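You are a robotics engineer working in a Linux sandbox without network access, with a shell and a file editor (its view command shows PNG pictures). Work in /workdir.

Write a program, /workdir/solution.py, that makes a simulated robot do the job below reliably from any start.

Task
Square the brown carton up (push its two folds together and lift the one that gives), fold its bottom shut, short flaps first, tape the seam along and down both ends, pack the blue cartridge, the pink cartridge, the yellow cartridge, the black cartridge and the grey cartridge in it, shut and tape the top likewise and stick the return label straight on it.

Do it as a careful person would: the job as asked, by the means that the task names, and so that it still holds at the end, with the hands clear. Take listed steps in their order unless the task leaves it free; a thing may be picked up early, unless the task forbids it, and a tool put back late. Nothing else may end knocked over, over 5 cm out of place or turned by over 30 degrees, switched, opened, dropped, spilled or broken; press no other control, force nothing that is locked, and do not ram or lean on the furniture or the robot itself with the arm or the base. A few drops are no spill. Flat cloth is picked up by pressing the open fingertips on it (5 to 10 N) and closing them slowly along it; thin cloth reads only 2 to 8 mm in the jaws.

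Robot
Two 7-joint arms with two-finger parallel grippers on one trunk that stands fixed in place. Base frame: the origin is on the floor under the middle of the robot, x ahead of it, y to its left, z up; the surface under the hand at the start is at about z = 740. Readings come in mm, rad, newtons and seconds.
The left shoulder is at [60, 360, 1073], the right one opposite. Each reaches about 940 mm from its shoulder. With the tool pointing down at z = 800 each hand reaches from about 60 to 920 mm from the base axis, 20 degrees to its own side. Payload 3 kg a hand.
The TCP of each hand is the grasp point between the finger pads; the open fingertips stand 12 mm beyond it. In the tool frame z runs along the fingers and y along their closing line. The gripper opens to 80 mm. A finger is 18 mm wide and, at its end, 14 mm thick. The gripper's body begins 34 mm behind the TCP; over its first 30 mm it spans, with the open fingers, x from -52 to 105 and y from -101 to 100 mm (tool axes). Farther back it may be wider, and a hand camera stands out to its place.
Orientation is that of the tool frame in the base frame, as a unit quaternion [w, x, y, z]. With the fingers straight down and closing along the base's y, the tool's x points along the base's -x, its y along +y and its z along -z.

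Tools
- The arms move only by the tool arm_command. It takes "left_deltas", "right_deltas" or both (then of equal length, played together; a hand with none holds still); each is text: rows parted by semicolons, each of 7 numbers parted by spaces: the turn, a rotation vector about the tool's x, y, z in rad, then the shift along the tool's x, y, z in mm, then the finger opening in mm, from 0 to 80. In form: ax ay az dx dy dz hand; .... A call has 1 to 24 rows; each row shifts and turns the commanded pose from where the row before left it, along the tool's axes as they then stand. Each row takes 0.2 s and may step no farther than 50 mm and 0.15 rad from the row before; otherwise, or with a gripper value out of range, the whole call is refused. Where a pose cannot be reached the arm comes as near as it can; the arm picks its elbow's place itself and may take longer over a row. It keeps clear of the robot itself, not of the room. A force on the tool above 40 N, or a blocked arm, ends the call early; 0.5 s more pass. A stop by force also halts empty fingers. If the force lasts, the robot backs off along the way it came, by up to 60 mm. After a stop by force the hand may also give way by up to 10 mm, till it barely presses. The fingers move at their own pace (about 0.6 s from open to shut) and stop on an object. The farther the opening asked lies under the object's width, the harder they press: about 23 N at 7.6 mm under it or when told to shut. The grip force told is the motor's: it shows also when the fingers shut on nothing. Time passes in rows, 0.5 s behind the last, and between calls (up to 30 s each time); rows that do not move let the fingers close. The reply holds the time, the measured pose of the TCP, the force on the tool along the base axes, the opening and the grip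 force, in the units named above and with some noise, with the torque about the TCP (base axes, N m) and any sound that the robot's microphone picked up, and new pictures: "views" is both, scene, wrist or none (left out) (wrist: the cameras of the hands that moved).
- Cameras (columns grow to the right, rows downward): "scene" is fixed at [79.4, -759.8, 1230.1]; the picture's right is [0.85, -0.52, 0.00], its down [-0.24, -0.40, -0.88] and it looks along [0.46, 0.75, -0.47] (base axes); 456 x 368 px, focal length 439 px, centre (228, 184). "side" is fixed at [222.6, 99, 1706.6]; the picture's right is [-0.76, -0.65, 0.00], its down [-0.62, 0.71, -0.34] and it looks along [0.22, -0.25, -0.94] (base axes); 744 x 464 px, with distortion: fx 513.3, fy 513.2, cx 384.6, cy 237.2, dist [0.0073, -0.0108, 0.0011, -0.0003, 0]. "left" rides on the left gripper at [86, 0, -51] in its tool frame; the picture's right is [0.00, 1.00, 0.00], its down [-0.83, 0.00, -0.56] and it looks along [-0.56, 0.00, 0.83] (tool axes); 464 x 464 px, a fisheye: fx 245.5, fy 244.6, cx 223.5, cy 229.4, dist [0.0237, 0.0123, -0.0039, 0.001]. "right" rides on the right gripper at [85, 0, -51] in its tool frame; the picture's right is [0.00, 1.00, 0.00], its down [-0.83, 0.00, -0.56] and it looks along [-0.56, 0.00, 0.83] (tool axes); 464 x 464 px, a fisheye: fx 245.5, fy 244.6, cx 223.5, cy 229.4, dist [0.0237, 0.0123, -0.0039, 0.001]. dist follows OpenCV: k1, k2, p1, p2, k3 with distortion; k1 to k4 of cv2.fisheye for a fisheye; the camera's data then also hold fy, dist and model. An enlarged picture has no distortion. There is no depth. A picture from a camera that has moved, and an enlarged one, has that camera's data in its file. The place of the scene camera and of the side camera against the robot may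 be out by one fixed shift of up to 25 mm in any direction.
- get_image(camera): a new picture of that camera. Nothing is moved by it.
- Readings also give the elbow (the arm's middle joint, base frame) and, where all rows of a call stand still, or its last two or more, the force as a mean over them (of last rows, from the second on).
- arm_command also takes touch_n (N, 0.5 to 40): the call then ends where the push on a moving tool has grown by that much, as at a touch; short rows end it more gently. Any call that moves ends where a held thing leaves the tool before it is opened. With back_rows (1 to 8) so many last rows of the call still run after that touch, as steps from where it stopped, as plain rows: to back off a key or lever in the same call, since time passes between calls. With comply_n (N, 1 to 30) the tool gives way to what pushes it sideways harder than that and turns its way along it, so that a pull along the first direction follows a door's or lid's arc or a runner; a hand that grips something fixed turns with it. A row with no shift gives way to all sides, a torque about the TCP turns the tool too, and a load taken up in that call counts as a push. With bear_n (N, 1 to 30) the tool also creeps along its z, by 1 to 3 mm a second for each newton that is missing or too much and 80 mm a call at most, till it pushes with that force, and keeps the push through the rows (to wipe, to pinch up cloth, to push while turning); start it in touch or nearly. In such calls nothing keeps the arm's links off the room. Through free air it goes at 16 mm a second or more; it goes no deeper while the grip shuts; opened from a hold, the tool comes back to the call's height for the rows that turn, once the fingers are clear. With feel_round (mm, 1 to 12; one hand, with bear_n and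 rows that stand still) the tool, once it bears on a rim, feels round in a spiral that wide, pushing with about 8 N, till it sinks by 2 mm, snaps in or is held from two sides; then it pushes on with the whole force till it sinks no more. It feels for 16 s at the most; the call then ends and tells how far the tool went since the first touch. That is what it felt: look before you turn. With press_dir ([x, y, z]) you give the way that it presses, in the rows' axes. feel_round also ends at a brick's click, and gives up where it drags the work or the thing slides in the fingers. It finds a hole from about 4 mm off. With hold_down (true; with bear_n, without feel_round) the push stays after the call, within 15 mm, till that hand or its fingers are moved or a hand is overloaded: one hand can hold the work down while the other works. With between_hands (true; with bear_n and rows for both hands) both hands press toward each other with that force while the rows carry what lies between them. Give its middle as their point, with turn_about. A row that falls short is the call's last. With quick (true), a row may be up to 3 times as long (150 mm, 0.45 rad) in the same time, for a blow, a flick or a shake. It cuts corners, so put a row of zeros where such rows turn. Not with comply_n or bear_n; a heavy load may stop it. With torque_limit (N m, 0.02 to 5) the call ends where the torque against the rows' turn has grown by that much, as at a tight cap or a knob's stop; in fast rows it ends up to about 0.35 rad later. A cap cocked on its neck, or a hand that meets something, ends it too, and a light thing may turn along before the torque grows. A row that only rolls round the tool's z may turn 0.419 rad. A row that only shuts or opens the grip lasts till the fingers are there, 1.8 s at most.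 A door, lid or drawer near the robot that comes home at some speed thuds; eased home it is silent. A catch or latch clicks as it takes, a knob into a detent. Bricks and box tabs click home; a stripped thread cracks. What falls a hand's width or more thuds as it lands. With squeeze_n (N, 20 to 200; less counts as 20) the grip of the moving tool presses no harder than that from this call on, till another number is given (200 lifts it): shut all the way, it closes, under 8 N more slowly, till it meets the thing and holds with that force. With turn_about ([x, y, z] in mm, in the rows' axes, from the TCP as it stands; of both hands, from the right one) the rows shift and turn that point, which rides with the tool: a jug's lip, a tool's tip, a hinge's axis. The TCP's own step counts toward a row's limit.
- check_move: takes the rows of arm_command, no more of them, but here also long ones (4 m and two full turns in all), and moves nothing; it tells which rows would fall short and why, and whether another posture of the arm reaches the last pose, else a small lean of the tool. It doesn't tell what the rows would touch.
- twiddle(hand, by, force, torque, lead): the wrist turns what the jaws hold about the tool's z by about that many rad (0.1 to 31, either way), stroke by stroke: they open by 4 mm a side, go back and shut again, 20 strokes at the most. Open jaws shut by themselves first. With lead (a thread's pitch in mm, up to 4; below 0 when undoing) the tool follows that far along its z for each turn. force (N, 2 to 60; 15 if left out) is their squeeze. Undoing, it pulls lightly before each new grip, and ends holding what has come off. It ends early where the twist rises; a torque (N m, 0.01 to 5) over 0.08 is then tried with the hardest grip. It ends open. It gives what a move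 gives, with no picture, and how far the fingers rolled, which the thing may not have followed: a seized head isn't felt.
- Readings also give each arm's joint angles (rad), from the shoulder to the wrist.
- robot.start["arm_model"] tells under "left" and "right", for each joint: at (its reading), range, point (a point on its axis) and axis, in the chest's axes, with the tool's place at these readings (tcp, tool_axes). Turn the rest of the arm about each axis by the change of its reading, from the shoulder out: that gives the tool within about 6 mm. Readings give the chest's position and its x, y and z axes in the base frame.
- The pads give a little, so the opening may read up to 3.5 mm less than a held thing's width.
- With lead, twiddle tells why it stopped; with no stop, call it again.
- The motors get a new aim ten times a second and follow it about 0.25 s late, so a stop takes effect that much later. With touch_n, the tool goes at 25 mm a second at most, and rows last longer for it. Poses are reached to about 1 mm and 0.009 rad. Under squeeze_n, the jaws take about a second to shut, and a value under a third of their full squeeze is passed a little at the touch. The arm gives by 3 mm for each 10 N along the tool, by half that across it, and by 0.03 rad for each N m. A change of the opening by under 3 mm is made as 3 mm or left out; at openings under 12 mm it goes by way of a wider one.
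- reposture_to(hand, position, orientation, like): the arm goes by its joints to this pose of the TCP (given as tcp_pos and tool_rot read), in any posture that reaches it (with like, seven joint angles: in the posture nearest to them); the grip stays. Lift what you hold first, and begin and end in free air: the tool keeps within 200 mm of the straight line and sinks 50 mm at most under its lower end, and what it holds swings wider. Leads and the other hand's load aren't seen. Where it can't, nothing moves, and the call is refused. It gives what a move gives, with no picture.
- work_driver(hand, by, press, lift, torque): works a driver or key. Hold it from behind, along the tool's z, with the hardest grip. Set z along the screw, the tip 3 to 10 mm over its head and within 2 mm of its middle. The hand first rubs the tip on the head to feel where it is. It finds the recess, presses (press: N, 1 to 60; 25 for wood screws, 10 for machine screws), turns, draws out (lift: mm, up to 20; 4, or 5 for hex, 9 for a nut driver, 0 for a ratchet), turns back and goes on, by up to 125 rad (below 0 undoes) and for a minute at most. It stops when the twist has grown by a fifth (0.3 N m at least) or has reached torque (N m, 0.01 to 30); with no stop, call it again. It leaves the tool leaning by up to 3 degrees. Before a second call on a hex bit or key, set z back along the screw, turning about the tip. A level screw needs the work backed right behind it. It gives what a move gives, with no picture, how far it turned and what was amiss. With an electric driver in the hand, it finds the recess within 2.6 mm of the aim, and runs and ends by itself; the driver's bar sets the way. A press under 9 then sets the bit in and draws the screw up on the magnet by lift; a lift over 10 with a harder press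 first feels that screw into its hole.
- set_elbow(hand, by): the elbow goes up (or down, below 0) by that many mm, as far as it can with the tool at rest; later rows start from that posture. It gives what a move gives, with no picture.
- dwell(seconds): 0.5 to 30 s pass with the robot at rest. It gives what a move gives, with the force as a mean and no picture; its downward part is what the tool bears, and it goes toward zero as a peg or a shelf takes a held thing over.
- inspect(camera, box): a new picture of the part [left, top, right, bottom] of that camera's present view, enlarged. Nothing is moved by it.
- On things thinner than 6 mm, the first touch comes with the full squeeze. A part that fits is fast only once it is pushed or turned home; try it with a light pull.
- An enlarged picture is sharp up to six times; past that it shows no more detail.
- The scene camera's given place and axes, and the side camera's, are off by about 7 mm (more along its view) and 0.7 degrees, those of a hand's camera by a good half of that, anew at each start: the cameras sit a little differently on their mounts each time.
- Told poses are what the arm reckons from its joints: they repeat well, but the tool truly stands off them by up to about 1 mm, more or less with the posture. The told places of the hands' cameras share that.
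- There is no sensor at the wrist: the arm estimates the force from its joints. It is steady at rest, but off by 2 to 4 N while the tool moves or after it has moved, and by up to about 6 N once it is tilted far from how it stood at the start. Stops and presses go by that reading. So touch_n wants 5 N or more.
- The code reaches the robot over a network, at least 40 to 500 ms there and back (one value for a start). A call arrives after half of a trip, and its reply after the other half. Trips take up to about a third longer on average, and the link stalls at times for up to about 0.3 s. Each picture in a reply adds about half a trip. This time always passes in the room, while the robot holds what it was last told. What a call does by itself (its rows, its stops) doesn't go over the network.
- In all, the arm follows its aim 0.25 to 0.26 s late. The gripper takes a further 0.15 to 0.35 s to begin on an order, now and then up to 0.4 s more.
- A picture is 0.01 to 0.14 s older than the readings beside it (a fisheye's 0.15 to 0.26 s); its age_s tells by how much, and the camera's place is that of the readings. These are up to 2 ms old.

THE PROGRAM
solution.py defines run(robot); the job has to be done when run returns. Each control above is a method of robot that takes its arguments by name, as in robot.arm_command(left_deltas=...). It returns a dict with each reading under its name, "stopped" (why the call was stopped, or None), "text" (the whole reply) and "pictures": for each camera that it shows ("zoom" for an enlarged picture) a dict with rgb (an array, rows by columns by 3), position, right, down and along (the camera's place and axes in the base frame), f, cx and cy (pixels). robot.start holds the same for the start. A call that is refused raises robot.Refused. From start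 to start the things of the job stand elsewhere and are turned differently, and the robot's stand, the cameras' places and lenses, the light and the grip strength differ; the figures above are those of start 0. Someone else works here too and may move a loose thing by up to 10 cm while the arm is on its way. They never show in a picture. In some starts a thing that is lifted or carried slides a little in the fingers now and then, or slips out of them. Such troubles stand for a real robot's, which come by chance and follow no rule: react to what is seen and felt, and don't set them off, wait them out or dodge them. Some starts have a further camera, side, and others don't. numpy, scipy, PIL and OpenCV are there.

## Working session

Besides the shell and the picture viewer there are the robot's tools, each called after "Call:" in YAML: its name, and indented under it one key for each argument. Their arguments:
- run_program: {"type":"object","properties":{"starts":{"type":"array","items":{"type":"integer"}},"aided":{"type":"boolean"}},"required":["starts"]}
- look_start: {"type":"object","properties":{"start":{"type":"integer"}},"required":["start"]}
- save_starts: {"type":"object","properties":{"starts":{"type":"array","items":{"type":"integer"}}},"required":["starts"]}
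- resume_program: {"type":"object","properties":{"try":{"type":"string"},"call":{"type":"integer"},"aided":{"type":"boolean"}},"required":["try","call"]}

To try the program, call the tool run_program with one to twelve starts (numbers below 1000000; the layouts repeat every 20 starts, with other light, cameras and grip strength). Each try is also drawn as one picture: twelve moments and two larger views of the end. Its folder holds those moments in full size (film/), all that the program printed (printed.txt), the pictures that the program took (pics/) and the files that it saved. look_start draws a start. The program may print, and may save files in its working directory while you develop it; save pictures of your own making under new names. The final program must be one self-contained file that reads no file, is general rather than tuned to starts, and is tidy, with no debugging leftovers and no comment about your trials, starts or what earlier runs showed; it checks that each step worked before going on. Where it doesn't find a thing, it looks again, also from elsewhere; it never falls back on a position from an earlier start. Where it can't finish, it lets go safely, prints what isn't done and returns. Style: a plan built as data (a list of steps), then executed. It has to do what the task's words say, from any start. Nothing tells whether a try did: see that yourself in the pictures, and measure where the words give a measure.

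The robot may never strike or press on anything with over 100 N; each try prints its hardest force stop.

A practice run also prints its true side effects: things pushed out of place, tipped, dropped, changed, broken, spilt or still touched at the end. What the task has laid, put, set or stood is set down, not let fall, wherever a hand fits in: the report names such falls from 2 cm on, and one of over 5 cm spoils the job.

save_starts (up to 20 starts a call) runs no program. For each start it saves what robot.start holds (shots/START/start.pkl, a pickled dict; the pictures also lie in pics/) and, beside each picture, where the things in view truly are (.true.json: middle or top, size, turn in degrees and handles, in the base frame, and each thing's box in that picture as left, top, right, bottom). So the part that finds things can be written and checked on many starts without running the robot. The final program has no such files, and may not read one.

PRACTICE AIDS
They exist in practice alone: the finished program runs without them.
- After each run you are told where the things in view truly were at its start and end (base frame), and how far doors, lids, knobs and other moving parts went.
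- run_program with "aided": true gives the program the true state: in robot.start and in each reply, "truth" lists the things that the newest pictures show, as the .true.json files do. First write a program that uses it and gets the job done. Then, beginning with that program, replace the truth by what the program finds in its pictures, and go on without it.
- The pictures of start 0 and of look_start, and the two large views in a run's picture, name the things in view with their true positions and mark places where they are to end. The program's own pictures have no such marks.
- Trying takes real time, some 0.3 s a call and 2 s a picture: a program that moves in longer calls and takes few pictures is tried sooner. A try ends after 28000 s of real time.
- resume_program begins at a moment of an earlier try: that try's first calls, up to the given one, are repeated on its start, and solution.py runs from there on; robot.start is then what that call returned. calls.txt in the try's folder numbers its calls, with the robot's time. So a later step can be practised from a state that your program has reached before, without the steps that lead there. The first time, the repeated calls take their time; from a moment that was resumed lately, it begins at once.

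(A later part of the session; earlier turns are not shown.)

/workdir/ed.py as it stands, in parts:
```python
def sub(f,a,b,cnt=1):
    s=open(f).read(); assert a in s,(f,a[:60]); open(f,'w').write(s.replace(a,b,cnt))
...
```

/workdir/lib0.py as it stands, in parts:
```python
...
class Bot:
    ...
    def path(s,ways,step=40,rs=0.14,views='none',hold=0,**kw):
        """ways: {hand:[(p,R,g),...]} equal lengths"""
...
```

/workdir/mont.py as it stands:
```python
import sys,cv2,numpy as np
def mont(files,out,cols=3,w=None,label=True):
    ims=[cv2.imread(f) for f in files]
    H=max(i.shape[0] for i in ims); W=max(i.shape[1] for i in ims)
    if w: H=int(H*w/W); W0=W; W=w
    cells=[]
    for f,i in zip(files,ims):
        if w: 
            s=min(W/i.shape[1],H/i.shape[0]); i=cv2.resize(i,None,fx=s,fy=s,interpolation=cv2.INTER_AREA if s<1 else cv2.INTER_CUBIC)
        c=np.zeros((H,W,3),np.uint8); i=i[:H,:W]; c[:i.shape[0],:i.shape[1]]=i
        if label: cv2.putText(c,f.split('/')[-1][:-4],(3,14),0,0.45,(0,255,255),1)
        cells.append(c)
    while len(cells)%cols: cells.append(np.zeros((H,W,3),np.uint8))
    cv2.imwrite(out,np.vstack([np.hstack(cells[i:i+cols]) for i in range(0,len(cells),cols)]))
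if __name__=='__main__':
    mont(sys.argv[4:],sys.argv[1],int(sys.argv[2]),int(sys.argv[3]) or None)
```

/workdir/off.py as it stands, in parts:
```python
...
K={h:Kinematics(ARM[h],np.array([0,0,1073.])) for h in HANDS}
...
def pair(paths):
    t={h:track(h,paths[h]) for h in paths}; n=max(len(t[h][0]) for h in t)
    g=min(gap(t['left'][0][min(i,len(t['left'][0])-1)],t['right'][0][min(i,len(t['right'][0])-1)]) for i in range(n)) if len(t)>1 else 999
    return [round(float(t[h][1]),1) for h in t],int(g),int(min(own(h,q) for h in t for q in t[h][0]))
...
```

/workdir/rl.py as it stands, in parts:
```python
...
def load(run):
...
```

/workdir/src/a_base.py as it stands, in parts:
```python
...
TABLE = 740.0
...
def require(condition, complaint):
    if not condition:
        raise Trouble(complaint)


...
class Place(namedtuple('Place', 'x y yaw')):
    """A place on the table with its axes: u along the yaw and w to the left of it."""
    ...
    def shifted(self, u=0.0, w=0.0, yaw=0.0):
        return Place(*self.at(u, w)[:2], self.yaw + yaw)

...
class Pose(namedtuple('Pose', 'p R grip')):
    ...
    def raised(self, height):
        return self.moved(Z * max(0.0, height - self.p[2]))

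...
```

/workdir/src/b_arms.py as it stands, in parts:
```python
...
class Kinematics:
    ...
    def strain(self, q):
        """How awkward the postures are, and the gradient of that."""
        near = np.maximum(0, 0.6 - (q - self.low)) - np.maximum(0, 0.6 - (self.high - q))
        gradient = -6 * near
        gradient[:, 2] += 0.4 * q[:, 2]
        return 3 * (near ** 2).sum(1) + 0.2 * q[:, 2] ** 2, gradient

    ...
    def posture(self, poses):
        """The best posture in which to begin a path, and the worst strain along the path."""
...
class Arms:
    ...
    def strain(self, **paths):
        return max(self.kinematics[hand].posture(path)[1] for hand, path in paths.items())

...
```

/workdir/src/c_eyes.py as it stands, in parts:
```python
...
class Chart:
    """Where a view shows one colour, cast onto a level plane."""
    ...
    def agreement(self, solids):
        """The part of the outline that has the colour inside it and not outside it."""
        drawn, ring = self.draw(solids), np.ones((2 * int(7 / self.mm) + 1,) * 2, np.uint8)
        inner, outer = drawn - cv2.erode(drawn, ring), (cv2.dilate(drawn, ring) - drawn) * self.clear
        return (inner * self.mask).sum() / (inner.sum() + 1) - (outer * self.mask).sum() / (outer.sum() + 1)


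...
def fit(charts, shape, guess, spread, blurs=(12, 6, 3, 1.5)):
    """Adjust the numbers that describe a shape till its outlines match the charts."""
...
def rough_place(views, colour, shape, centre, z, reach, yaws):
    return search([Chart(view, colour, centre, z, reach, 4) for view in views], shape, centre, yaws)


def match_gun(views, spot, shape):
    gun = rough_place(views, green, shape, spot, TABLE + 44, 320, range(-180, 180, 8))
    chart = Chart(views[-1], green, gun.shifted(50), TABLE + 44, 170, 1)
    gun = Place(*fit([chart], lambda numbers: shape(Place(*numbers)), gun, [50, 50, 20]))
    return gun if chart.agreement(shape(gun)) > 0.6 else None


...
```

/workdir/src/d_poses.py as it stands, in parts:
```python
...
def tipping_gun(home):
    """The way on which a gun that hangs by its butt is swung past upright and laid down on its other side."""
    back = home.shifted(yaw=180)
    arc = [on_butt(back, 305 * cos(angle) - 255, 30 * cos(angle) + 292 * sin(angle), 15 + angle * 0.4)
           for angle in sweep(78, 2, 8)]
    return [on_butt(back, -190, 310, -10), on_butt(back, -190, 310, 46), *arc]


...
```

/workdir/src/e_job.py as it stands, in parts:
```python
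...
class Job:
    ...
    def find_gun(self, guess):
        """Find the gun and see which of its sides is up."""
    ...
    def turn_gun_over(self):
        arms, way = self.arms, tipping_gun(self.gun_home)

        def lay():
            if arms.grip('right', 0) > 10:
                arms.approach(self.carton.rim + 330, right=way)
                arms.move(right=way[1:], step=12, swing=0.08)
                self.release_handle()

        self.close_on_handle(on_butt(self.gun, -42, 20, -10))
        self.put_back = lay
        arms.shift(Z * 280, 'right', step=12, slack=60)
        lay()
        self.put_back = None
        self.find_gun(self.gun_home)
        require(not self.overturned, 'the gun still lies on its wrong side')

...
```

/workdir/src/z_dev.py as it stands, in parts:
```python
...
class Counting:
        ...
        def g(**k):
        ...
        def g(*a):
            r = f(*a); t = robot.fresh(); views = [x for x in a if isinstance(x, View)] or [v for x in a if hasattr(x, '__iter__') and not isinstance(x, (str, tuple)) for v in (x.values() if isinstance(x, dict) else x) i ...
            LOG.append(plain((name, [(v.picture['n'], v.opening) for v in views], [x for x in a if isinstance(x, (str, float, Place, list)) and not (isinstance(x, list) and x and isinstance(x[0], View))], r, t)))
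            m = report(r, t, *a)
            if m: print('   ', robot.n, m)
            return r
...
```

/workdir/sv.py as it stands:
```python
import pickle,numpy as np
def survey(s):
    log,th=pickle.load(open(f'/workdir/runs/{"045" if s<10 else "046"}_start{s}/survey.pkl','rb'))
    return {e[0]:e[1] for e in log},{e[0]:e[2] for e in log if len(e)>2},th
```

```bash
cd /workdir; sed -n 301,581p src/e_job.py
```

```text
        def bear_on_seam(hanging):
            for height in range(19, 0, -3):
                run((-104, height, 5), step=3)
                push = arms.force('right')[2] - hanging
                if push > 7:
                    self.grasp = self.grasp.moved(-X * (height - 10 + (push - 11) / 3))
                    return
            raise Trouble('the roller does not meet the seam')

        def along_and_down():
            run((-104, 10, 5), (106, 10, 5), step=8)
            run((106, 22, 5), (END + 6, 22, 65), (END + 6, -6, 65), step=10)
            run((END - 4, -12, 65), step=3)
            run((END - 4, -38, 65), step=3)
            run((END + 4, -50, 65), (END + 4, -50, 35), step=4, swing=0.08)
            run((END + 40, -50, 35), (END + 40, 90, 10), (60, 130, 0), step=15)

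        up = -16, 0, 9          # banked toward the robot, the wrist keeps clear of what stands behind the carton
        holding = [holding_down(box, rim, angle) for angle in sweep(start, 90, 8)]
        arms.approach(left=[holding[0].moved(Z * 15), *holding])
        arms.move(left=holding + [holding[-1].moved(Z * -9)], step=4, hold=2)
        arms.bring(rim + 330, right=poses([(0, 130, 0), (-END - 15, 60, *up), (-END, -35, *up), (-104, 10, 5),
                                           (106, 22, 5), (END + 6, 22, 65), (END - 4, -38, 65)]))
        require(self.gun_sits_well(), 'the gun has slipped')
        shutting = [(-104, 12 + FLAP * cos(angle), 5, WIDTH / 2 + 4 - FLAP * sin(angle)) for angle in sweep(start, 82, 8)]
        run((-104, shutting[0][1] + 20, *shutting[0][2:]), step=20)
        hanging = arms.force('right')[2]
        run(*shutting, step=5)
        bear_on_seam(hanging)
        along_and_down()
        require(self.gun_sits_well(), 'the gun has slipped')
        run((-END - 15, 90, *up), (-END - 12, -35, *up), step=20)
        run((-END + 8, -35, *up), step=3)
        run((-END + 8, -13, *up), step=3)
        run((-END - 6, -4, *up), (-END - 6, 35, *up), (-104, 35, 5), (-104, 25, 5), step=5)
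        bear_on_seam(arms.force('right')[2])
        along_and_down()

    def lay_gun_down(self):
        """Lay the gun in its place, or farther out if something is in the way."""
        arms, high = self.arms, self.carton.rim + 330
        arms.rise('right', height=high)
        arms.shift(Z * 50, 'left', step=10, slack=50)
        if arms.width('right') < 10:
            return
        for aside in (0, 55):
            self.gun = self.gun_home._replace(y=self.gun_home.y - aside)
            arms.bring(high, right=[gun_lying(self.gun, self.grasp)])
            arms.park('left')
            self.gun_sits_well()
            lying = gun_lying(self.gun, self.grasp)
            arms.move(right=arms.within_reach('right', lying.raised(SAFE)))
            if not arms.move(right=lying.moved(Z * 25), step=25, touch=8):
                break
        self.release_handle()

    def return_gun(self):
        if not self.put_back:
            self.pick_gun_up()
        self.lay_gun_down()
        self.put_back, goal = None, self.gun
        self.find_gun(goal)
        require(self.gun.near(goal, 30, 15) and not self.overturned, 'the gun does not lie in its place')

    def check_tape(self):
        self.slide_to(self.spot)
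        arms, carton = self.arms, self.carton
        require(min(carton.near, carton.far) > 70, 'the tape does not hold the flaps')
        views = self.eyes.look(**{hand: looking(carton.place.shifted(yaw=90 + 90 * side), 300, carton.rim - TABLE + 190)
                                  for hand, side in SIDE.items()})
        self.seen = arms.reading
        bare = [name for name, contrast in tape_contrasts(views, carton.place, carton.rim).items() if contrast < 0.25]
        require(not bare, 'there is no tape on ' + ', '.join(bare))

    def flip(self):
        arms, box, goal = self.arms, self.look().place, self.spot
        if self.carton.rim == RIM_UPRIGHT:
            return
        self.hopes = [Carton(goal, RIM_UPRIGHT, 90, 0, 0, 0, 0)]
        low, high, down = RIM_INVERTED + CARD - 62, TABLE + 195, TABLE + 62
        options = []
        for roll in (180, -180):
            way = [rolling(box, np.interp(pitch, [0, 45], [high, low + 25]), -3, pitch, 0) for pitch in (45, 30, 15, 0)]
            way += [rolling(box.toward(goal, share), high, -3, 0, roll * share) for share in np.linspace(0, 1, 13)[1:]]
            way += [rolling(goal, np.interp(pitch, [-25, 0], [down + 25, high]), -3, pitch, roll) for pitch in (-12, -25)]
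            options.append((arms.strain(**by_hand(way[::2])), roll, way))
        _, roll, way = min(options, key=lambda option: option[0])
        start = rolling(box, low, -3, 45, 0)

        def turn_back():
            done = np.argmax([np.trace(pair['left'].R.T @ arms.aim['left'].R) for pair in way])
            arms.move(**by_hand([*way[done::-1], start]), step=10, slack=30)
            self.part_hands()

        arms.approach(**by_hand([rolling(box, low, 18, 45, 0), *way]))
        self.put_back = turn_back
        arms.move(**start, step=5, hold=2)
        arms.move(**by_hand(way), step=20, swing=0.12, hold=2, slack=15)
        self.put_back = self.part_hands
        arms.move(**rolling(goal, down, -3, -25, roll), step=4, hold=2)
        self.put_back = None
        arms.move(**by_hand([rolling(goal, down + rise, gap, -25, roll) for rise, gap in ((0, 5), (25, 25))]), step=6)
        arms.rise(*HANDS)
        require(self.look().rim == RIM_UPRIGHT, 'the carton does not stand on its bottom')

    def spread(self):
        self.slide_to(self.spot)
        arms, carton = self.arms, self.carton
        box, rim, start = carton.place, carton.rim, max(carton.near, carton.far)
        self.hopes = [carton.with_flaps(long=-82)]
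        way = [inside_long_flaps(box, rim, angle) for angle in sweep(start, -140, 8)]
        arms.approach(**by_hand([inside_long_flaps(box, rim, start, gap=18), *way]))
        arms.move(**by_hand(way), step=8)
        arms.wait(6)
        arms.move(**by_hand([inside_long_flaps(box, rim, angle) for angle in sweep(-132, -60, 8)]), step=12)
        carton = self.look()
        require(max(carton.near, carton.far) < -70, 'a long flap stands up again')

    def best_pinch(self, colour):
        """The best pinch on a cartridge, and how clear it is of the things around."""
        around = [other for name, other in self.loose.items() if other and name != colour]
        around += [feeder_block(self.feeder), standing(self.tray, 2000, 2000, 0, TABLE),
                   standing(self.carton.place, LENGTH + 2 * CARD, WIDTH + 2 * CARD, TABLE, RIM_UPRIGHT + FLAP)]
        options = []
        for pinch, drawback in cartridge_pinches(self.loose[colour]):
            clearance = min(thing.clearance(hand_outline(pinch)) for thing in around)
            drawback += 5 * sum(np.linalg.norm(miss.point(-50 * Z) - pinch.point(-50 * Z)) < 12 for miss in self.misses)
            options.append((drawback - 2 * min(clearance, 4), clearance, pinch))
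        options = sorted(options, key=lambda option: option[0])[:20]
        return min(options, key=lambda option: option[0] + self.arms.strain(**{self.packer: option[2:]}))[1:]

    def take_cartridge(self, colour, pinch):
        """Pinch a cartridge and lift it. Returns how it sits in the hand."""
        arms, hand, cartridge = self.arms, self.packer, self.loose[colour]
        self.misses.append(pinch)
        arms.approach(**{hand: [pinch.moved(Z * 45), pinch]})
        if arms.move(**{hand: pinch}, step=5, touch=8):
            require(arms.pose(hand).p[2] < pinch.p[2] + 5, 'the fingers met something on their way down')
            arms.shift(Z * 1.5, hand)
        held = Block((cartridge.p - arms.pose(hand).p) @ pinch.R, pinch.R.T @ cartridge.R, CARTRIDGE)
        require(abs(arms.grip(hand, 0) - np.ptp(held.corners()[:, 1])) < 4, 'the cartridge is not between the fingers')
        self.misses = []

        def put_back():
            if arms.grip(hand, 0) < 10:
                self.loose[colour] = cartridge._replace(p=arms.pose(hand).point(held.p))
            else:
                arms.approach(**{hand: [pinch.moved(Z * 30).opened(0)]})
                arms.move(**{hand: pinch.opened(0)}, step=4, touch=6)

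        self.put_back = put_back
        arms.shift(Z * 50, hand, step=12)
        return held

    def stow(self, held):
        """Lower the held cartridge between the others, push those toward the long walls with it and let it go."""
        arms, hand, box = self.arms, self.packer, self.carton.place
        _, width, _ = np.ptp(held.corners(), axis=0)
        limit = 44.5 - width / 2                        # the fingers keep clear of the walls
        entry = np.clip((self.gap[1] - self.gap[-1]) / 2, -limit, limit)
        pushes = held.corners()[:, 2].max() > 48        # low enough not to tip the others over
        arms.approach(**{hand: [in_carton(box, hand, held, entry, 50), in_carton(box, hand, held, entry)]})
        for w in np.clip(entry + np.array([0, 5, -5, 10, -10]), -limit, limit):
            arms.move(**{hand: in_carton(box, hand, held, w, 45)}, step=10)
            if not arms.move(**{hand: in_carton(box, hand, held, w, 3)}, step=5, touch=7):
                break
        for side in (-1, 1) if self.rows[-1] else (-1,):
            room = WIDTH / 2 - 2 - self.rows[side] if pushes else self.gap[side] - 3
            w = side * min(limit, room - width / 2)
            arms.move(**{hand: in_carton(box, hand, held, w, 3)}, step=6)
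            self.gap[side] = side * w + width / 2
        arms.move(**{hand: in_carton(box, hand, held, w)}, step=3, hold=1)
        require(arms.width(hand) > width - 4, 'the cartridge has slipped')
        self.put_back = None
        self.rows[side] += width
        self.gap[side] -= width
        arms.grip(hand, width + 9)
        arms.move(**{hand: in_carton(box, hand, held, w / 2, 60, width + 9)}, step=15)

    def note_packed(self):
        """Look into the carton, and strike off the cartridges that have turned up in it."""
        box = self.look().place
        for colour in list(self.loose):
            shown = contents(self.eyes.views.values(), box, colour)
            if shown > self.shown.get(colour, np.inf) + 5:
                del self.loose[colour]

    def pack(self, colour):
        """Pack a cartridge; if another one hems it in, that one goes first."""
        self.note_packed()
        while colour in self.loose:
            self.arms.park(*set(HANDS) - {self.packer})
            self.find_cartridge(colour)
            pinches = {name: self.best_pinch(name) for name, other in self.loose.items()
                       if other and np.linalg.norm(other.p - self.loose[colour].p) < 75}
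            taken = colour if pinches[colour][0] > -1 else max(pinches, key=lambda name: pinches[name][0])
            self.shown = {taken: contents(self.eyes.views.values(), self.carton.place, taken)}
            self.stow(self.take_cartridge(taken, pinches[taken][1]))
            self.note_packed()
            require(taken not in self.loose, 'the %s cartridge is not to be seen in the carton' % taken)

    def label_spot(self):
        """On the nearer long flap, along the seam."""
        return self.carton.place.shifted(w=-44)

    def lay_label(self):
        arms = self.arms
        self.look()
        spot = self.label_spot()
        if match_label(self.eyes.views.values(), spot, RIM_UPRIGHT + CARD):
            return
        arms.park('right')
        label = self.eyes.find('label', 'left', self.feeder.shifted(-33), lambda place: [looking(place, 125, 275)],
                               match_label)
        pinch = [label_pinch(label, *way) for way in ((19, 22, 40), (0, 0, 40), (-2, 3, 25), (-3, 8, 14), (-3, 18, 0))]
        arms.approach(TABLE + 260, left=pinch)
        arms.move(left=pinch[1], step=8, hold=1)
        arms.move(left=pinch[2:4], hold=3)
        arms.move(left=pinch[4], hold=5)
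        arms.move(left=[label_pinch(label, -10, 42, 0), label_pinch(label, -30, 107, 0)], step=5, hold=2)
        arc = [laying(spot, np.sqrt(92 ** 2 - lift ** 2) - 50, lift) for lift in (72, 62, 50, 40, 30, 20, 12)]
        arms.approach(TABLE + 260, left=[laying(spot, 20, 95), *arc])
        arms.move(left=arc, step=5, hold=2)
        arms.approach(TABLE + 260, right=[dabbing(spot, 30, 20), dabbing(spot, -48, 0)])
        arms.move(right=[dabbing(spot, 30, lift) for lift in DAB[:-1]], step=4, hold=1)
        arms.move(left=laying(spot, 42, 14, 8), step=2, hold=5)
        arms.move(left=[laying(spot, 60, 14, 8), laying(spot, 80, 40, 8)], step=3, hold=2)
        arms.move(left=laying(spot, 160, 200, 8))
        arms.shift(Z * 12, 'right')
        arms.move(right=[dabbing(spot, u, lift) for u in (10, -10, -30, -48) for lift in DAB], step=25)

    def find_label(self):
        spot = self.label_spot()
        views = self.eyes.scan('right', [looking(spot.shifted(yaw=105), 30, 330)])
        label = match_label(views, spot, RIM_UPRIGHT + CARD)
        require(label, 'the label is not on the carton')
        return label

    def press_label(self):
        arms = self.arms
        arms.park('left')
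        label = self.find_label()
        arms.approach(TABLE + 260, right=[dabbing(label, 40, 15, 10), dabbing(label, -48, 0)])
        for grip, spots in ((10, (40, 18, -4, -26, -48)), (40, (-48, -26, -4, 18, 40))):
            arms.move(right=dabbing(label, spots[0], 8, grip), step=8, hold=4)
            arms.move(right=[dabbing(label, u, lift, grip) for u in spots for lift in DAB], step=25)
        require(self.find_label().near(self.label_spot(), 25, 8), 'the label does not lie straight on the carton')

    def finish(self):
        self.arms.park(*HANDS)


# back: how many earlier steps to redo if this one fails; needed: whether the later ones depend on it
Step = namedtuple('Step', 'name action arguments back needed', defaults=((), 0, True))


def shutting(part):
    return [Step('fold the short %s flaps' % part, Job.fold_short),
            Step('fold the long %s flaps' % part, Job.fold_long, back=1),
            Step('take the tape gun for the %s' % part, Job.take_gun),
            Step('tape the %s' % part, Job.tape, back=1),
            Step('put the tape gun back after the %s' % part, Job.return_gun, needed=False),
            Step('check the tape on the %s' % part, Job.check_tape, back=3)]


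PLAN = [
    Step('find the things', Job.survey),
    Step('slide the flat carton clear', Job.centre_flat),
    Step('push the folds together and open the carton', Job.square),
    Step('square the carton', Job.overfold, back=1),
    Step('stand the carton bottom up', Job.stand_up, back=2),
    *shutting('bottom'),
    Step('turn the carton over', Job.flip),
    Step('spread the long top flaps', Job.spread),
    *(Step('pack the %s cartridge' % colour, Job.pack, (colour,)) for colour in COLOURS),
    *shutting('top'),
    Step('lay the label on the carton', Job.lay_label),
    Step('press the label down', Job.press_label, back=1),
    Step('take the hands clear', Job.finish),
]
```

```bash
cd /workdir; cat t9.py; cat build.py; head -3 solution.py; grep -n "^DEV" solution.py | cut -c1-100; cat lg.sh
```

```text
from off import *
for home in (Place(416,-638,-3),Place(375,-654,12),Place(560,-600,10),Place(370,-580,-12),Place(600,-680,-12)):
    w=tipping_gun(home); w=[w[0].raised(1247)]+w
    print(home,pair({'right':w}),[round(K['right'].posture([on_butt(home.shifted(0,-60,y),-42,h,-10) for h in (20,170,300)])[1],1) for y in range(0,360,45)])
#!/usr/bin/env python3
"""build.py [from=RUN:STEP] [last=N] [v=1] [f=maxfails] [quiet=0] [x=extra.py] | final"""
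import sys,glob,base64,pickle,zlib
a=dict((x.split('=')+['1'])[:2] for x in sys.argv[1:])
rd=lambda n:open('/workdir/src/'+n+'.py').read()
s=''.join(rd(n).rstrip('\n')+'\n\n\n' for n in['a_base','b_arms','c_eyes','d_poses','e_job'])+rd('f_run').lstrip('\n')
if 'final' not in a:
    dev={k:int(a[k]) for k in('last','v','f','quiet') if k in a}
    if 'from' in a:
        r,st=a['from'].split(':'); d=sorted(glob.glob('/workdir/runs/'+r+'*'))[0]; b=open(f'{d}/state_{st}.bin','rb').read()
        dev.update(first=int(st.rstrip('abcdefgh')),state=base64.b64encode(b).decode()); print('resume',d.split('/')[-1],pickle.loads(zlib.decompress(b))[0])
    s+='\nDEV=%r\n'%dev+rd('z_dev')+(open(a['x']).read() if 'x' in a else '')
if 'chunk' in a: s=s.replace('len(rows[hand]), 24)','len(rows[hand]), %s)'%a['chunk']).replace('[i:i + 24]','[i:i + %s]'%a['chunk'])
open('/workdir/solution.py','w').write(s); compile(s,'s','exec')
"""Square up a flat carton, tape its bottom, pack five cartridges, tape its top and label it.

Lengths are in mm, angles in degrees and forces in N, all in the robot's base frame.
1803:DEV={'last': 7, 'v': 2, 'f': 2, 'first': 7, 'state': 'eJzNV3tYFFUbX2BZF+UiXrLyRqaIZmRoimGekVWPs
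#!/bin/bash
# lg.sh RUN FROM TO [f]  : log between step headers; f keeps the force lines
f=$(ls -d runs/$1* | head -1)/printed.txt
sed -n "/^#$2 /,/^#$3 /p" $f | sed 's/ g[0-9.]*\( \|$\)/&/g; s/  */ /g; s/\[ /[/g; s/the force on the tool passed its limit at/LIMIT/; s/ (the readings are.*//' | cut -c1-150 | grep -v '^ *$' | if [ -z "$4" ]; then grep -v 'F\[' ; else cat; fi
```

Call:
resume_program:
  try: "091_start31"
  call: 220
  aided: true

```text
start 31: the program ran to its end; ended at 693 s after 115 calls; force stops 0; side effects: none; picture: runs/092_start31/film.png
truly, at the start (base frame, mm): brown carton middle [449.0, -223.0, 742.0], turned -69.0 degrees; blue cartridge middle [376.0, -25.0, 764.0], turned -85.0 degrees; brown carton inside top [408.0, -239.0, 818.0], turned -69.0 degrees; pink cartridge middle [432.0, -22.0, 764.0], turned -90.0 degrees; yellow cartridge middle [488.0, -20.0, 764.0], turned -86.0 degrees; black cartridge middle [544.0, -17.0, 764.0], turned -84.0 degrees; grey cartridge middle [599.0, -15.0, 764.0], turned -89.0 degrees; return label middle [458.0, 146.0, 815.0], turned -95.0 degrees; label feeder middle [491.0, 143.0, 777.0], turned -95.0 degrees; brown carton back wall middle [504.0, -362.0, 751.0], turned to 178.0 degrees (shut 90.0, open 0.0); brown carton back bottom flap middle [421.0, -395.0, 751.0], turned to 0.0 degrees (shut 90.0, open 0.0); brown carton left wall middle [436.0, -190.0, 748.0], turned to 2.0 degrees (shut 90.0, open 0.0); brown carton back top flap middle [587.0, -330.0, 751.0], turned to 0.0 degrees (shut 90.0, open 0.0); brown carton front bottom flap middle [367.0, -255.0, 742.0], turned to 0.0 degrees (shut 90.0, open 0.0); brown carton front top flap middle [532.0, -190.0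, 742.0], turned to 0.0 degrees (shut 90.0, open 0.0); brown carton left bottom flap middle [357.0, -221.0, 748.0], turned to 0.0 degrees (shut 90.0, open 0.0)
truly, at the end (base frame, mm): brown carton middle [389.0, -269.0, 866.0], turned -141.0 degrees; blue cartridge middle [376.0, -25.0, 764.0], turned -85.0 degrees; brown carton inside top [437.0, -328.0, 911.0], turned -141.0 degrees; pink cartridge middle [432.0, -22.0, 764.0], turned -90.0 degrees; yellow cartridge middle [488.0, -20.0, 764.0], turned -86.0 degrees; black cartridge middle [544.0, -17.0, 764.0], turned -84.0 degrees; grey cartridge middle [599.0, -15.0, 764.0], turned -89.0 degrees; return label middle [458.0, 146.0, 815.0], turned -95.0 degrees; green tape gun middle [437.0, -696.0, 767.0], turned 69.0 degrees; brown carton right wall middle [348.0, -400.0, 866.0], turned to 88.1 degrees (shut 90.0, open 0.0); brown carton right bottom flap middle [378.0, -377.0, 913.0], turned to 90.0 degrees (shut 90.0, open 0.0); brown carton back wall middle [482.0, -391.0, 866.0], turned to 91.9 degrees (shut 90.0, open 0.0); brown carton right top flap middle [348.0, -400.0, 782.0], turned to 0.0 degrees (shut 90.0, open 0.0); brown carton back bottom flap middle [458.0, -361.0, 917.0], turned to 90.0 degrees (shut 90.0, open 0.0); brown carton back top flap middle [481.0, -391.0, 778.0], turned to 0.5 degrees (shut 90.0, open 0.0); green two-by-four brick middle [601.0, 550.0, 752.0], turned 91.0 degrees
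truly, parts that move: brown carton back wall turns from 90 (shut) to 0 (open) degrees: 178 at the start, 45.1 to 178 on the way, 91.9 at the end; brown carton back bottom flap turns from 90 (shut) to 0 (open) degrees: 0 at the start, -2 to 90.3 on the way, 90 at the end; brown carton left wall turns from 90 (shut) to 0 (open) degrees: 2 at the start, 2 to 134.9 on the way, 88.1 at the end; brown carton back top flap turns from 90 (shut) to 0 (open) degrees: 0 at the start, 0 to 0.5 on the way, 0.5 at the end; brown carton front bottom flap turns from 90 (shut) to 0 (open) degrees: 0 at the start, 0 to 90.3 on the way, 90.3 at the end; brown carton front top flap turns from 90 (shut) to 0 (open) degrees: 0 at the start, -0.9 to 1 on the way, 0.1 at the end; brown carton left bottom flap turns from 90 (shut) to 0 (open) degrees: 0 at the start, 0 to 147.9 on the way, 90 at the end; brown carton left top flap turns from 90 (shut) to 0 (open) degrees: 0 at the start, 0 to 0 on the way, 0 at the end
  940] F[-2  0  0] g80.1 
    331 gun (386 -775 69) err -7.6 36.5 0.0
   332 r [ 366 -833 1070] F[-3 -2 -3] g80.1 
   333 r [ 405 -724 1070] F[-1 -1  1] g80.1 
   334 r [ 404 -724  940] F[1 0 0] g80.1 
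    335 gun (385 -783 -111) err -14.9 34.4 -0.2
FAILED 335 [('take_gun', 1469), ('pick_gun_up', 1457)]
the tape gun does not stay in its place
                                                                                                                                                                                                                                                                                                                                                                                                                                                                                                                                                                                                                                                                                                                                                                                                                                                                                                                                                                                                                                                                                                                                                                                                                                                                                                                                                                                                                                                                                                                                                                                                                                                                                                                                                                                                                                                                                                                                                                                                                                                                                
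END t692 [(7, 'the tape gun does not stay in its place'), (7, 'the tape gun does not stay in its place'), (7, 'the tape gun does not stay in its place')]
```

```bash
cd /workdir; grep -v '^ *$' runs/092_start31/printed.txt | cut -c1-150 | head -70; ls runs/092_start31/pics | head -30
```

```text
#7 take_gun @220 t0
   221 l [ 471 -192 1200] F[-1  1 -1] g70.0 
   222 r [ 397 -469 1199] F[-2 -1 -1] g13.9 
   223 l [ 471 -192 1200] F[-2 -1 -1] g80.1 r [ 397 -469 1199] F[-2 -1 -1] g80.1 
    225 carton 0.72 (435 -330 -141) s88 L85 97 S86 90 err 0.3 -0.1 -0.1 | wall 88 90 90 90 90
   226 l [ 479  400 1090] F[-1  1  1] g80.1 
   227 r [ 470 -641 1070] F[-2 -1 -2] g80.1 
   228 r [ 470 -641  940] F[-2  1  0] g80.1 
    229 gun NOT FOUND ([437.0, -696.0, 767.0])
    229 OVERTURNED (390 -773 69) err -4.3 -1.0 0.3
   230 r [ 470 -641 1070] F[-1 -1  0] g80.1 
   231 r [ 409 -723 1070] F[-2 -1  1] g80.1 
   232 r [ 409 -723  940] F[-2 -1 -1] g80.1 
    233 gun (387 -780 -111) err -11.8 33.8 -0.0
   234 r [ 409 -723 1070] F[-1 -1 -2] g80.1 
   235 r [ 367 -830 1070] F[ 0 -1 -1] g80.1 
   236 r [ 367 -831  940] F[-2 -1  0] g80.1 
    237 gun (388 -773 69) err -4.8 35.4 -0.1
   238 r [ 367 -831 1070] F[-1 -1 -2] g80.1 
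   239 r [ 407 -722 1070] F[-1 -3  1] g80.1 
   240 r [ 407 -722  940] F[-1 -1  0] g80.1 
    241 gun (387 -780 -111) err -12.0 33.9 -0.0
   242 r [ 407 -723 1070] F[ 0 -1 -1] g80.1 
   243 r [ 367 -831 1070] F[-2  0 -2] g80.1 
   244 r [ 367 -830  940] F[-1  0  0] g80.1 
    245 gun (388 -773 69) err -4.5 35.0 -0.1
   246 r [ 367 -830 1070] F[-1 -3 -2] g80.1 
   247 r [ 407 -722 1070] F[-1 -1  0] g80.1 
   248 r [ 407 -722  940] F[-2 -3 -1] g80.1 
    249 gun (386 -781 -111) err -13.0 33.9 -0.1
   250 r [ 407 -722 1070] F[ 0 -2  1] g80.1 
   251 r [ 367 -832 1070] F[ 0 -2  0] g80.1 
   252 r [ 367 -832  940] F[-2  0 -1] g80.1 
    253 gun (388 -774 69) err -6.0 34.5 -0.1
   254 r [ 367 -831 1070] F[-2 -1 -1] g80.1 
   255 r [ 408 -724 1070] F[ 0 -2 -2] g80.1 
   256 r [ 408 -724  941] F[-1 -3 -1] g80.1 
    257 gun (386 -782 -111) err -14.0 33.7 -0.1
FAILED 257 [('take_gun', 1469), ('pick_gun_up', 1457)]
Could not take the tape gun for the bottom: the tape gun does not stay in its place
   258 r [ 407 -724 1070] F[-1  0 -1] g80.1 
   259 r [ 400 -650 1090] F[0 0 0] g80.1 
#7 take_gun @259 t553
   260 l [ 472 -192 1199] F[0 0 0] g80.1 
   261 r [ 398 -469 1199] F[ 0 -1  0] g80.1 
   262 l [ 472 -192 1199] F[ 0  1 -1] g80.1 r [ 398 -469 1199] F[0 0 0] g80.1 
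    264 carton 0.72 (435 -330 -141) s88 L85 97 S86 90 err 0.0 -0.0 0.1 | wall 88 90 90 90 90
   265 l [ 479  400 1090] F[-3  1 -1] g80.1 
   266 r [ 470 -640 1070] F[-1 -1 -1] g80.1 
   267 r [ 470 -641  941] F[-1  0  0] g80.1 
    268 gun NOT FOUND ([437.0, -696.0, 767.0])
    268 OVERTURNED (390 -774 69) err -4.6 -0.8 0.1
   269 r [ 470 -641 1070] F[-2  0 -1] g80.1 
   270 r [ 409 -723 1070] F[ 1 -1  0] g80.1 
   271 r [ 409 -723  941] F[-2 -1  0] g80.1 
    272 gun (387 -780 -111) err -11.6 33.4 0.0
   273 r [ 409 -723 1070] F[ 0 -2 -2] g80.1 
   274 r [ 368 -831 1070] F[-1 -1 -2] g80.1 
   275 r [ 368 -830  940] F[ 0 -2 -1] g80.1 
    276 gun (388 -772 69) err -4.3 35.4 -0.0
   277 r [ 368 -830 1070] F[ 0  0 -2] g80.1 
   278 r [ 408 -722 1070] F[ 0 -2  0] g80.1 
   279 r [ 407 -722  941] F[-2  0 -1] g80.1 
    280 gun (387 -780 -111) err -11.8 33.5 -0.0
   281 r [ 407 -722 1070] F[ 0  1 -2] g80.1 
   282 r [ 368 -830 1070] F[ 0 -1 -1] g80.1 
   283 r [ 368 -830  940] F[-1  1 -2] g80.1 
    284 gun (387 -773 69) err -5.3 36.2 -0.2
   285 r [ 368 -830 1070] F[ 1 -1  0] g80.1 
   286 r [ 406 -722 1070] F[-2 -2 -2] g80.1 
263_left.json
263_left.png
264_right.json
264_right.png
268_right.json
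268_right.png
273_right.json
273_right.png
277_right.json
277_right.png
281_right.json
281_right.png
285_right.json
285_right.png
290_right.json
290_right.png
294_right.json
294_right.png
298_right.json
298_right.png
304_left.json
304_left.png
305_right.json
305_right.png
310_right.json
310_right.png
314_right.json
314_right.png
318_right.json
318_right.png
```

```bash
cd /workdir; python3 mont.py m.png 3 464 runs/092_start31/pics/268_right.png runs/092_start31/pics/273_right.png runs/092_start31/pics/277_right.png; cat rl.py; cat off.py
```

```text
"""load a run's vision log: L=load('078_start0'); each entry (name, views, args, result, truth)"""
import os,glob,json,pickle,re
os.environ['OMP_NUM_THREADS']='1'
from PIL import Image
exec(''.join(open('/workdir/src/%s.py'%n).read()+'\n' for n in('a_base','b_arms','c_eyes','d_poses')))
z=open('/workdir/src/z_dev.py').read(); exec(z[z.index('def plain'):z.index('def snapshot')]); exec(z[z.index('def carton_error'):z.index('def spy')])
np.set_printoptions(precision=2,suppress=True,linewidth=200)
def pic(f):
    j=json.load(open(f[:-3]+'json')); p={k:(np.array(v) if isinstance(v,list) else v) for k,v in j.items()}; p['rgb']=np.array(Image.open(f).convert('RGB')); return p
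def load(run):
    d=sorted(glob.glob('/workdir/runs/'+run+'*'))[0]; LOG,M,W=pickle.load(open(d+'/log.pkl','rb'))
    calls=[l.split() for l in open(d+'/calls.txt')]; ns=[int(c[0]) for c in calls if c[0].isdigit() and c[3] in('get_image','inspect')]
    fs=sorted(glob.glob(d+'/pics/*.png'),key=lambda f:int(os.path.basename(f).split('_')[0])); fs=[f for f in fs if not os.path.basename(f).startswith('000')]
    F=dict(zip(ns[::-1],fs[::-1])); out=[]
    for name,vs,args,r,t in map(rich,LOG):
        V=[]
        for n,o in vs:
            h='left' if 'left' in os.path.basename(F[n]) else 'right'; v=View(pic(F[n]),o,M[h],W[h]); v.hand=h; v.file=F[n]; V.append(v)
        out.append((name,V,args,r,t))
    return out
def show(ims,cols=4,f='/workdir/v/m.png'):
    ims=[np.uint8(np.clip(i if i.ndim==3 else np.dstack([i]*3),0,1)*255) for i in ims]; h=max(i.shape[0] for i in ims); w=max(i.shape[1] for i in ims)
    c=np.zeros((h*-(-len(ims)//cols),w*cols,3),np.uint8)
    for k,i in enumerate(ims): c[k//cols*h:k//cols*h+i.shape[0],k%cols*w:k%cols*w+i.shape[1]]=i
    Image.fromarray(c).save(f)
import sys,pickle,numpy as np
src=''.join(open('/workdir/src/%s.py'%n).read() for n in('a_base','b_arms','d_poses'))
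exec(src)
from lib0 import ARM
np.set_printoptions(precision=2,suppress=True,linewidth=200)
K={h:Kinematics(ARM[h],np.array([0,0,1073.])) for h in HANDS}
def spheres(h,q,cap=False):
    p,R,pts,ax=K[h].forward(np.array([q],float)); p,R,pts,ax=p[0],R[0],pts[0],ax[0]
    fore=pts[4]-ax[4]*np.sign(ax[4]@(pts[4]-pts[3]))*384
    chain=[(pts[0]-Z*300,75),(pts[0],75),(pts[2],68),(pts[3],72),(fore,68),((fore+pts[4])/2,62),(pts[4],62),(pts[6],52),(p-100*R[:,2],45)]
    out=[]
    for (a,r),(b,r2) in zip(chain,chain[1:]):
        for t in np.linspace(0,1,max(2,int(np.linalg.norm(b-a)/40))): out.append([*(a+(b-a)*t),r+(r2-r)*t])
    if cap:
        for x,y in((22,0),(-22,0),(0,22),(0,-22)): out.append([*(p+R@[x,y,-270]),26])
        out.append([*(p+R@[0,0,-248]),45])
    for y in(-75,-37,0,37,75): out.append([*(p+R@[0,y,-65]),28])
    out.append([*(p+R@[85,0,-62]),20])
    return np.array(out)
def gap(ql,qr):
    a,b=spheres('left',ql),spheres('right',qr)
    d=np.linalg.norm(a[:,None,:3]-b[None,:,:3],axis=2)-a[:,None,3]-b[None,:,3]
    return d.min()
def own(h,q):
    a=spheres(h,q); c=a[:9]; w=a[-12:]
    return (np.linalg.norm(c[:,None,:3]-w[None,:,:3],axis=2)-c[:,None,3]-w[None,:,3]).min()
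def track(h,path):
    q,c=K[h].posture(path); qs=[]; q=q[None]
    for p in path: q,_=K[h].solve(p,q,16); qs.append(q[0])
    return qs,c
def pair(paths):
    t={h:track(h,paths[h]) for h in paths}; n=max(len(t[h][0]) for h in t)
    g=min(gap(t['left'][0][min(i,len(t['left'][0])-1)],t['right'][0][min(i,len(t['right'][0])-1)]) for i in range(n)) if len(t)>1 else 999
    return [round(float(t[h][1]),1) for h in t],int(g),int(min(own(h,q) for h in t for q in t[h][0]))
if __name__=='__main__':
    print(gap([1.253, 0.972, -0.017, 0.963, -0.602, 1.557, -0.995],[0.204, 0.778, -0.086, 1.182, 1.344, 2.178, 1.515]))
    from sv import survey
    for s in range(20):
        th=survey(s)[2]; g=th.get('green tape gun'); t=th.get('cartridge tray'); lf=th.get('carton leaflet')
        cs=[th[c+' cartridge'] for c in('blue','pink','yellow','black','grey')]
        yl=min(c['centre'][1] for c in cs)-58
        if g:
            P=Place(*g['centre'][:2],g['yaw']).shifted(-84.7,-17); yr=max(P.at(120,25)[1]+52,P.at(-61,10)[1],P.at(223,-32)[1]+12)
        else: yr=np.nan
        print(s,'tray',int(yl),'gun',round(yr),'mid',round((yl+yr)/2),'gap',round(yl-yr)) if g else print(s,'tray',yl)
```

View /workdir/m.png

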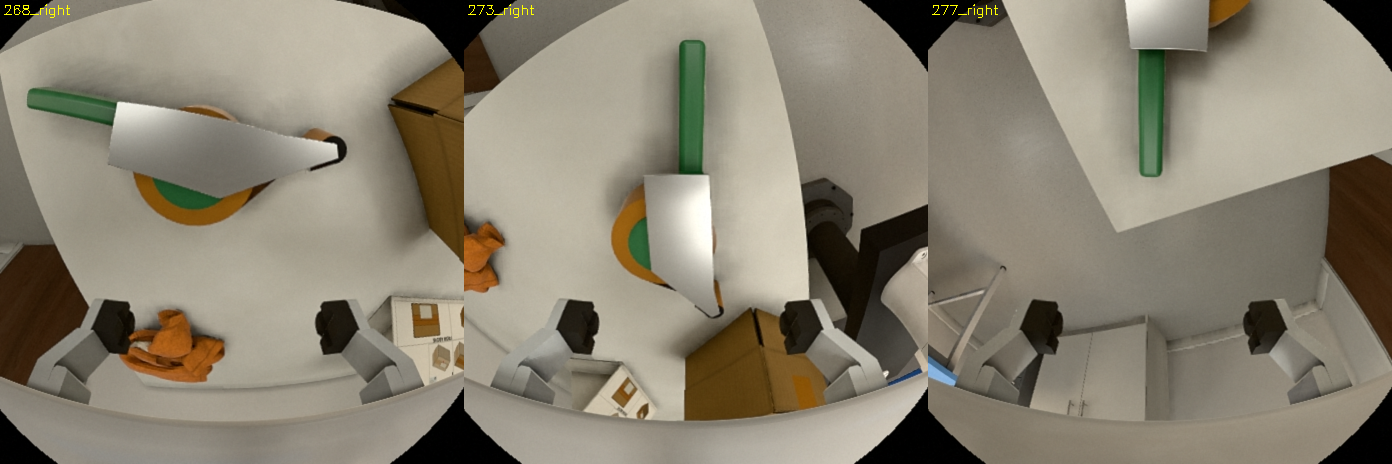

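```bash
cd /workdir; cat > t10.py <<'E'
from rl import *
for run in ['092_start31','091_start31','091_start30','091_start32','089_start2']:
    try: L=load(run)
    except Exception as e: print(run,'x',e); continue
    k=0
    for name,V,args,r,t in L:
        if name!='match_gun': continue
        k+=1
        if run.startswith('092') and k>5: break
        out=[]
        for shape in (gun_shape,overturned_gun_shape):
            gun = rough_place(V, green, shape, args[0], TABLE + 44, 320, range(-180, 180, 8))
            chart = Chart(V[-1], green, gun.shifted(50), TABLE + 44, 170, 1)
            gun = Place(*fit([chart], lambda numbers: shape(Place(*numbers)), gun, [50, 50, 20]))
            out.append('(%.0f %.0f %.0f) %.2f %s'%(*gun,chart.agreement(shape(gun)),np.round([chart.agreement([p]) for p in shape(gun)],2)))
        print(run,os.path.basename(V[-1].file),*out,sep=' | ')
E
python3 t10.py
```

```text
092_start31 | 268_right.png | (386 -780 -110) 0.56 [0.56 0.  ] | (390 -773 69) 0.77 [0.72 0.89]
092_start31 | 268_right.png | (386 -780 -110) 0.56 [0.56 0.  ] | (390 -773 69) 0.77 [0.72 0.89]
092_start31 | 273_right.png | (387 -780 -111) 0.84 [0.84 0.  ] | (390 -771 69) 0.90 [0.88 0.94]
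092_start31 | 277_right.png | (388 -773 69) 0.78 [0.78 0.  ] | (384 -787 -109) 0.55 [0.84 0.  ]
092_start31 | 281_right.png | (387 -780 -111) 0.84 [0.84 0.  ] | (390 -770 69) 0.90 [0.88 0.94]
091_start31 | 025_right.png | (417 -637 -4) 0.76 [0.71 0.82] | (421 -643 -2) 0.41 [0.57 0.  ]
091_start31 | 186_right.png | (416 -638 -3) 0.95 [0.94 0.96] | (424 -639 -3) 0.50 [0.79 0.  ]
091_start31 | 267_right.png | (385 -782 -109) 0.56 [0.56 0.  ] | (389 -774 69) 0.77 [0.71 0.88]
091_start31 | 271_right.png | (384 -782 68) 0.42 [0.76 0.  ] | (388 -772 69) 0.92 [0.9  0.94]
091_start31 | 276_right.png | (570 -759 128) 0.01 [0.   0.02] | (502 -681 69) 0.03 [0.05 0.  ]
091_start31 | 280_right.png | (558 -741 132) 0.11 [0.   0.28] | (480 -673 67) 0.25 [0.38 0.  ]
091_start31 | 284_right.png | (448 -865 119) 0.04 [-0.    0.12] | (391 -772 68) 0.82 [0.82 0.8 ]
091_start31 | 296_right.png | (385 -779 -109) 0.55 [0.55 0.  ] | (389 -773 69) 0.76 [0.7  0.89]
091_start31 | 300_right.png | (384 -782 68) 0.42 [0.76 0.  ] | (388 -772 69) 0.92 [0.9  0.94]
091_start31 | 304_right.png | (570 -759 127) 0.01 [0.   0.02] | (498 -687 68) 0.04 [0.06 0.  ]
091_start31 | 308_right.png | (558 -744 131) 0.11 [0.   0.26] | (480 -676 67) 0.25 [0.38 0.  ]
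091_start31 | 312_right.png | (447 -866 119) 0.04 [-0.    0.12] | (390 -772 68) 0.82 [0.82 0.79]
091_start31 | 324_right.png | (386 -780 -109) 0.56 [0.56 0.  ] | (390 -773 69) 0.77 [0.71 0.89]
091_start31 | 328_right.png | (383 -782 68) 0.41 [0.75 0.  ] | (388 -772 69) 0.92 [0.9  0.94]
091_start31 | 332_right.png | (571 -759 128) 0.01 [0.   0.02] | (502 -680 69) 0.04 [0.06 0.  ]
091_start31 | 336_right.png | (560 -748 130) 0.08 [0.   0.19] | (484 -669 67) 0.25 [0.38 0.  ]
091_start31 | 341_right.png | (446 -864 119) 0.04 [-0.    0.12] | (389 -771 68) 0.81 [0.82 0.77]
091_start31 | 352_right.png | (385 -781 -110) 0.56 [0.56 0.  ] | (389 -774 69) 0.77 [0.71 0.89]
091_start31 | 356_right.png | (384 -782 68) 0.42 [0.75 0.  ] | (388 -772 69) 0.92 [0.9  0.94]
091_start31 | 360_right.png | (572 -760 128) 0.01 [0.   0.02] | (504 -680 69) 0.04 [0.05 0.  ]
091_start31 | 365_right.png | (559 -742 131) 0.11 [0.   0.26] | (480 -675 67) 0.25 [0.38 0.  ]
091_start31 | 369_right.png | (448 -865 119) 0.04 [-0.    0.12] | (391 -771 68) 0.82 [0.82 0.79]
091_start30 | 025_right.png | (410 -601 -1) 0.76 [0.69 0.83] | (414 -607 -2) 0.43 [0.61 0.  ]
091_start30 | 173_right.png | (410 -604 0) 0.95 [0.93 0.97] | (415 -604 3) 0.45 [0.69 0.  ]
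091_start30 | 247_right.png | (411 -604 0) 0.95 [0.94 0.97] | (416 -605 -2) 0.47 [0.73 0.  ]
091_start30 | 296_right.png | (411 -604 0) 0.95 [0.94 0.96] | (415 -603 4) 0.42 [0.65 0.  ]
091_start30 | 368_right.png | (410 -605 1) 0.95 [0.94 0.97] | (415 -604 4) 0.43 [0.66 0.  ]
091_start30 | 617_right.png | (410 -605 1) 0.95 [0.93 0.97] | (415 -604 4) 0.43 [0.67 0.  ]
091_start30 | 688_right.png | (410 -604 0) 0.95 [0.94 0.97] | (414 -603 4) 0.41 [0.63 0.  ]
091_start32 | 025_right.png | (376 -652 11) 0.75 [0.72 0.8 ] | (375 -657 12) 0.55 [0.78 0.  ]
091_start32 | 186_right.png | (376 -654 12) 0.95 [0.94 0.97] | (382 -653 12) 0.51 [0.78 0.  ]
091_start32 | 260_right.png | (376 -655 12) 0.95 [0.94 0.97] | (385 -653 14) 0.50 [0.76 0.  ]
091_start32 | 309_right.png | (376 -654 12) 0.95 [0.94 0.96] | (386 -652 13) 0.51 [0.77 0.  ]
091_start32 | 380_right.png | (374 -654 12) 0.95 [0.94 0.97] | (383 -652 13) 0.50 [0.76 0.  ]
091_start32 | 428_right.png | (374 -654 12) 0.95 [0.94 0.97] | (383 -653 13) 0.50 [0.76 0.  ]
091_start32 | 498_right.png | (375 -654 12) 0.95 [0.94 0.97] | (384 -652 13) 0.51 [0.77 0.  ]
091_start32 | 746_right.png | (375 -654 12) 0.95 [0.94 0.97] | (384 -652 13) 0.50 [0.76 0.  ]
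091_start32 | 765_right.png | (365 -650 7) 0.95 [0.94 0.97] | (367 -647 14) 0.36 [0.52 0.  ]
091_start32 | 834_right.png | (377 -654 12) 0.95 [0.94 0.97] | (385 -652 13) 0.50 [0.75 0.  ]
089_start2 x [Errno 2] No such file or directory: '/workdir/runs/089_start22/log.pkl'
```

```bash
cd /workdir; python3 - <<'E'
from ed import *
sub(C,"return gun if chart.agreement(shape(gun)) > 0.6 else None","return gun if min(chart.agreement([part]) for part in shape(gun)) > 0.55 else None")
E
cat ed.py; cat > t9.py <<'E'
from off import *
from sv import survey
for s in range(20):
    th=survey(s)[2]; g=th.get('green tape gun')
    if not g: continue
    home=Place(*g['centre'][:2],g['yaw']).shifted(-84.7,-17)
    w=tipping_gun(home)
    print(s,np.round(home),pair({'right':w}),pair({'right':[w[0].raised(1247)]+w}))
E
python3 t9.py
```

```text
def sub(f,a,b,cnt=1):
    s=open(f).read(); assert a in s,(f,a[:60]); open(f,'w').write(s.replace(a,b,cnt))
def between(f,a,b,new):
    s=open(f).read(); i=s.index(a); j=s.index(b,i) if b else len(s); open(f,'w').write(s[:i]+new+s[j:])
A,B,C,D,E,F,ZD=['/workdir/src/%s.py'%n for n in('a_base','b_arms','c_eyes','d_poses','e_job','f_run','z_dev')]
0 [ 422. -520.  -10.] ([22.8], 999, 141) ([27.9], 999, 141)
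1 [ 366. -706.   14.] ([0.8], 999, 233) ([1.0], 999, 233)
2 [ 464. -559.  -11.] ([0.6], 999, 187) ([0.6], 999, 187)
4 [ 490. -547.  -26.] ([0.3], 999, 182) ([93.9], 999, 204)
5 [ 427. -672.  -27.] ([0.5], 999, 204) ([4.4], 999, 459)
6 [ 474. -580.   -4.] ([0.5], 999, 197) ([0.5], 999, 197)
7 [ 451. -538.  -18.] ([0.8], 999, 170) ([0.8], 999, 170)
8 [ 357. -653.   10.] ([0.9], 999, 184) ([40.2], 999, 184)
9 [ 486. -592.    7.] ([0.5], 999, 214) ([0.5], 999, 214)
10 [ 410. -604.    0.] ([1.0], 999, 163) ([1.0], 999, 163)
11 [ 417. -637.   -3.] ([0.8], 999, 184) ([0.8], 999, 184)
12 [ 377. -653.   12.] ([0.9], 999, 198) ([1.1], 999, 198)
13 [ 358. -467.  -22.] ([17.5], 999, 82) ([17.5], 999, 82)
14 [ 469. -620.   23.] ([1.0], 999, 230) ([1.0], 999, 241)
15 [ 364. -632.  -12.] ([6.1], 999, 145) ([8.6], 999, 145)
17 [ 442. -575.   -2.] ([0.7], 999, 176) ([0.7], 999, 176)
18 [ 410. -522.   -7.] ([17.2], 999, 123) ([19.6], 999, 123)
19 [ 415. -532.   -6.] ([16.0], 999, 131) ([19.3], 999, 131)
```

```bash
cd /workdir; cat > t9.py <<'E'
from off import *
from sv import survey
for s in (0,4,8,13,15,18,19):
    th=survey(s)[2]; g=th.get('green tape gun')
    home=Place(*g['centre'][:2],g['yaw']).shifted(-84.7,-17)
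    print(s,np.round(home),[ (a,round(K['right'].posture(tipping_gun(home.shifted(a)._replace(yaw=y)))[1],1)) for y in (home.yaw,10) for a in (0,40,80)])
E
python3 t9.py
```

```text
0 [ 422. -520.  -10.] [(0, np.float64(22.8)), (40, np.float64(0.7)), (80, np.float64(0.5)), (0, np.float64(1.7)), (40, np.float64(0.7)), (80, np.float64(0.5))]
4 [ 490. -547.  -26.] [(0, np.float64(0.3)), (40, np.float64(0.1)), (80, np.float64(0.0)), (0, np.float64(0.5)), (40, np.float64(0.4)), (80, np.float64(0.4))]
8 [ 357. -653.   10.] [(0, np.float64(0.9)), (40, np.float64(1.1)), (80, np.float64(0.7)), (0, np.float64(0.9)), (40, np.float64(1.1)), (80, np.float64(0.7))]
13 [ 358. -467.  -22.] [(0, np.float64(17.5)), (40, np.float64(1.3)), (80, np.float64(1.5)), (0, np.float64(18.5)), (40, np.float64(1.3)), (80, np.float64(4.6))]
15 [ 364. -632.  -12.] [(0, np.float64(6.1)), (40, np.float64(0.9)), (80, np.float64(0.5)), (0, np.float64(1.0)), (40, np.float64(1.1)), (80, np.float64(0.7))]
18 [ 410. -522.   -7.] [(0, np.float64(17.2)), (40, np.float64(24.3)), (80, np.float64(0.6)), (0, np.float64(1.6)), (40, np.float64(0.8)), (80, np.float64(0.6))]
19 [ 415. -532.   -6.] [(0, np.float64(16.0)), (40, np.float64(0.7)), (80, np.float64(0.5)), (0, np.float64(1.6)), (40, np.float64(0.7)), (80, np.float64(0.5))]
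```

```bash
cd /workdir; python3 - <<'E'
from ed import *
sub(E,"""        arms, way = self.arms, tipping_gun(self.gun_home)

""","""        arms = self.arms
        place = min((self.gun_home.shifted(a) for a in (0, 40, 80)), key=lambda place: arms.strain(right=tipping_gun(place)))
        way = tipping_gun(place)

""")
sub(E,"self.find_gun(self.gun_home)\n        require(not","self.find_gun(place)\n        require(not")
E
./build.py from=091_start31:7a v=2 last=7 f=1
```

```text
resume 091_start31 220
```

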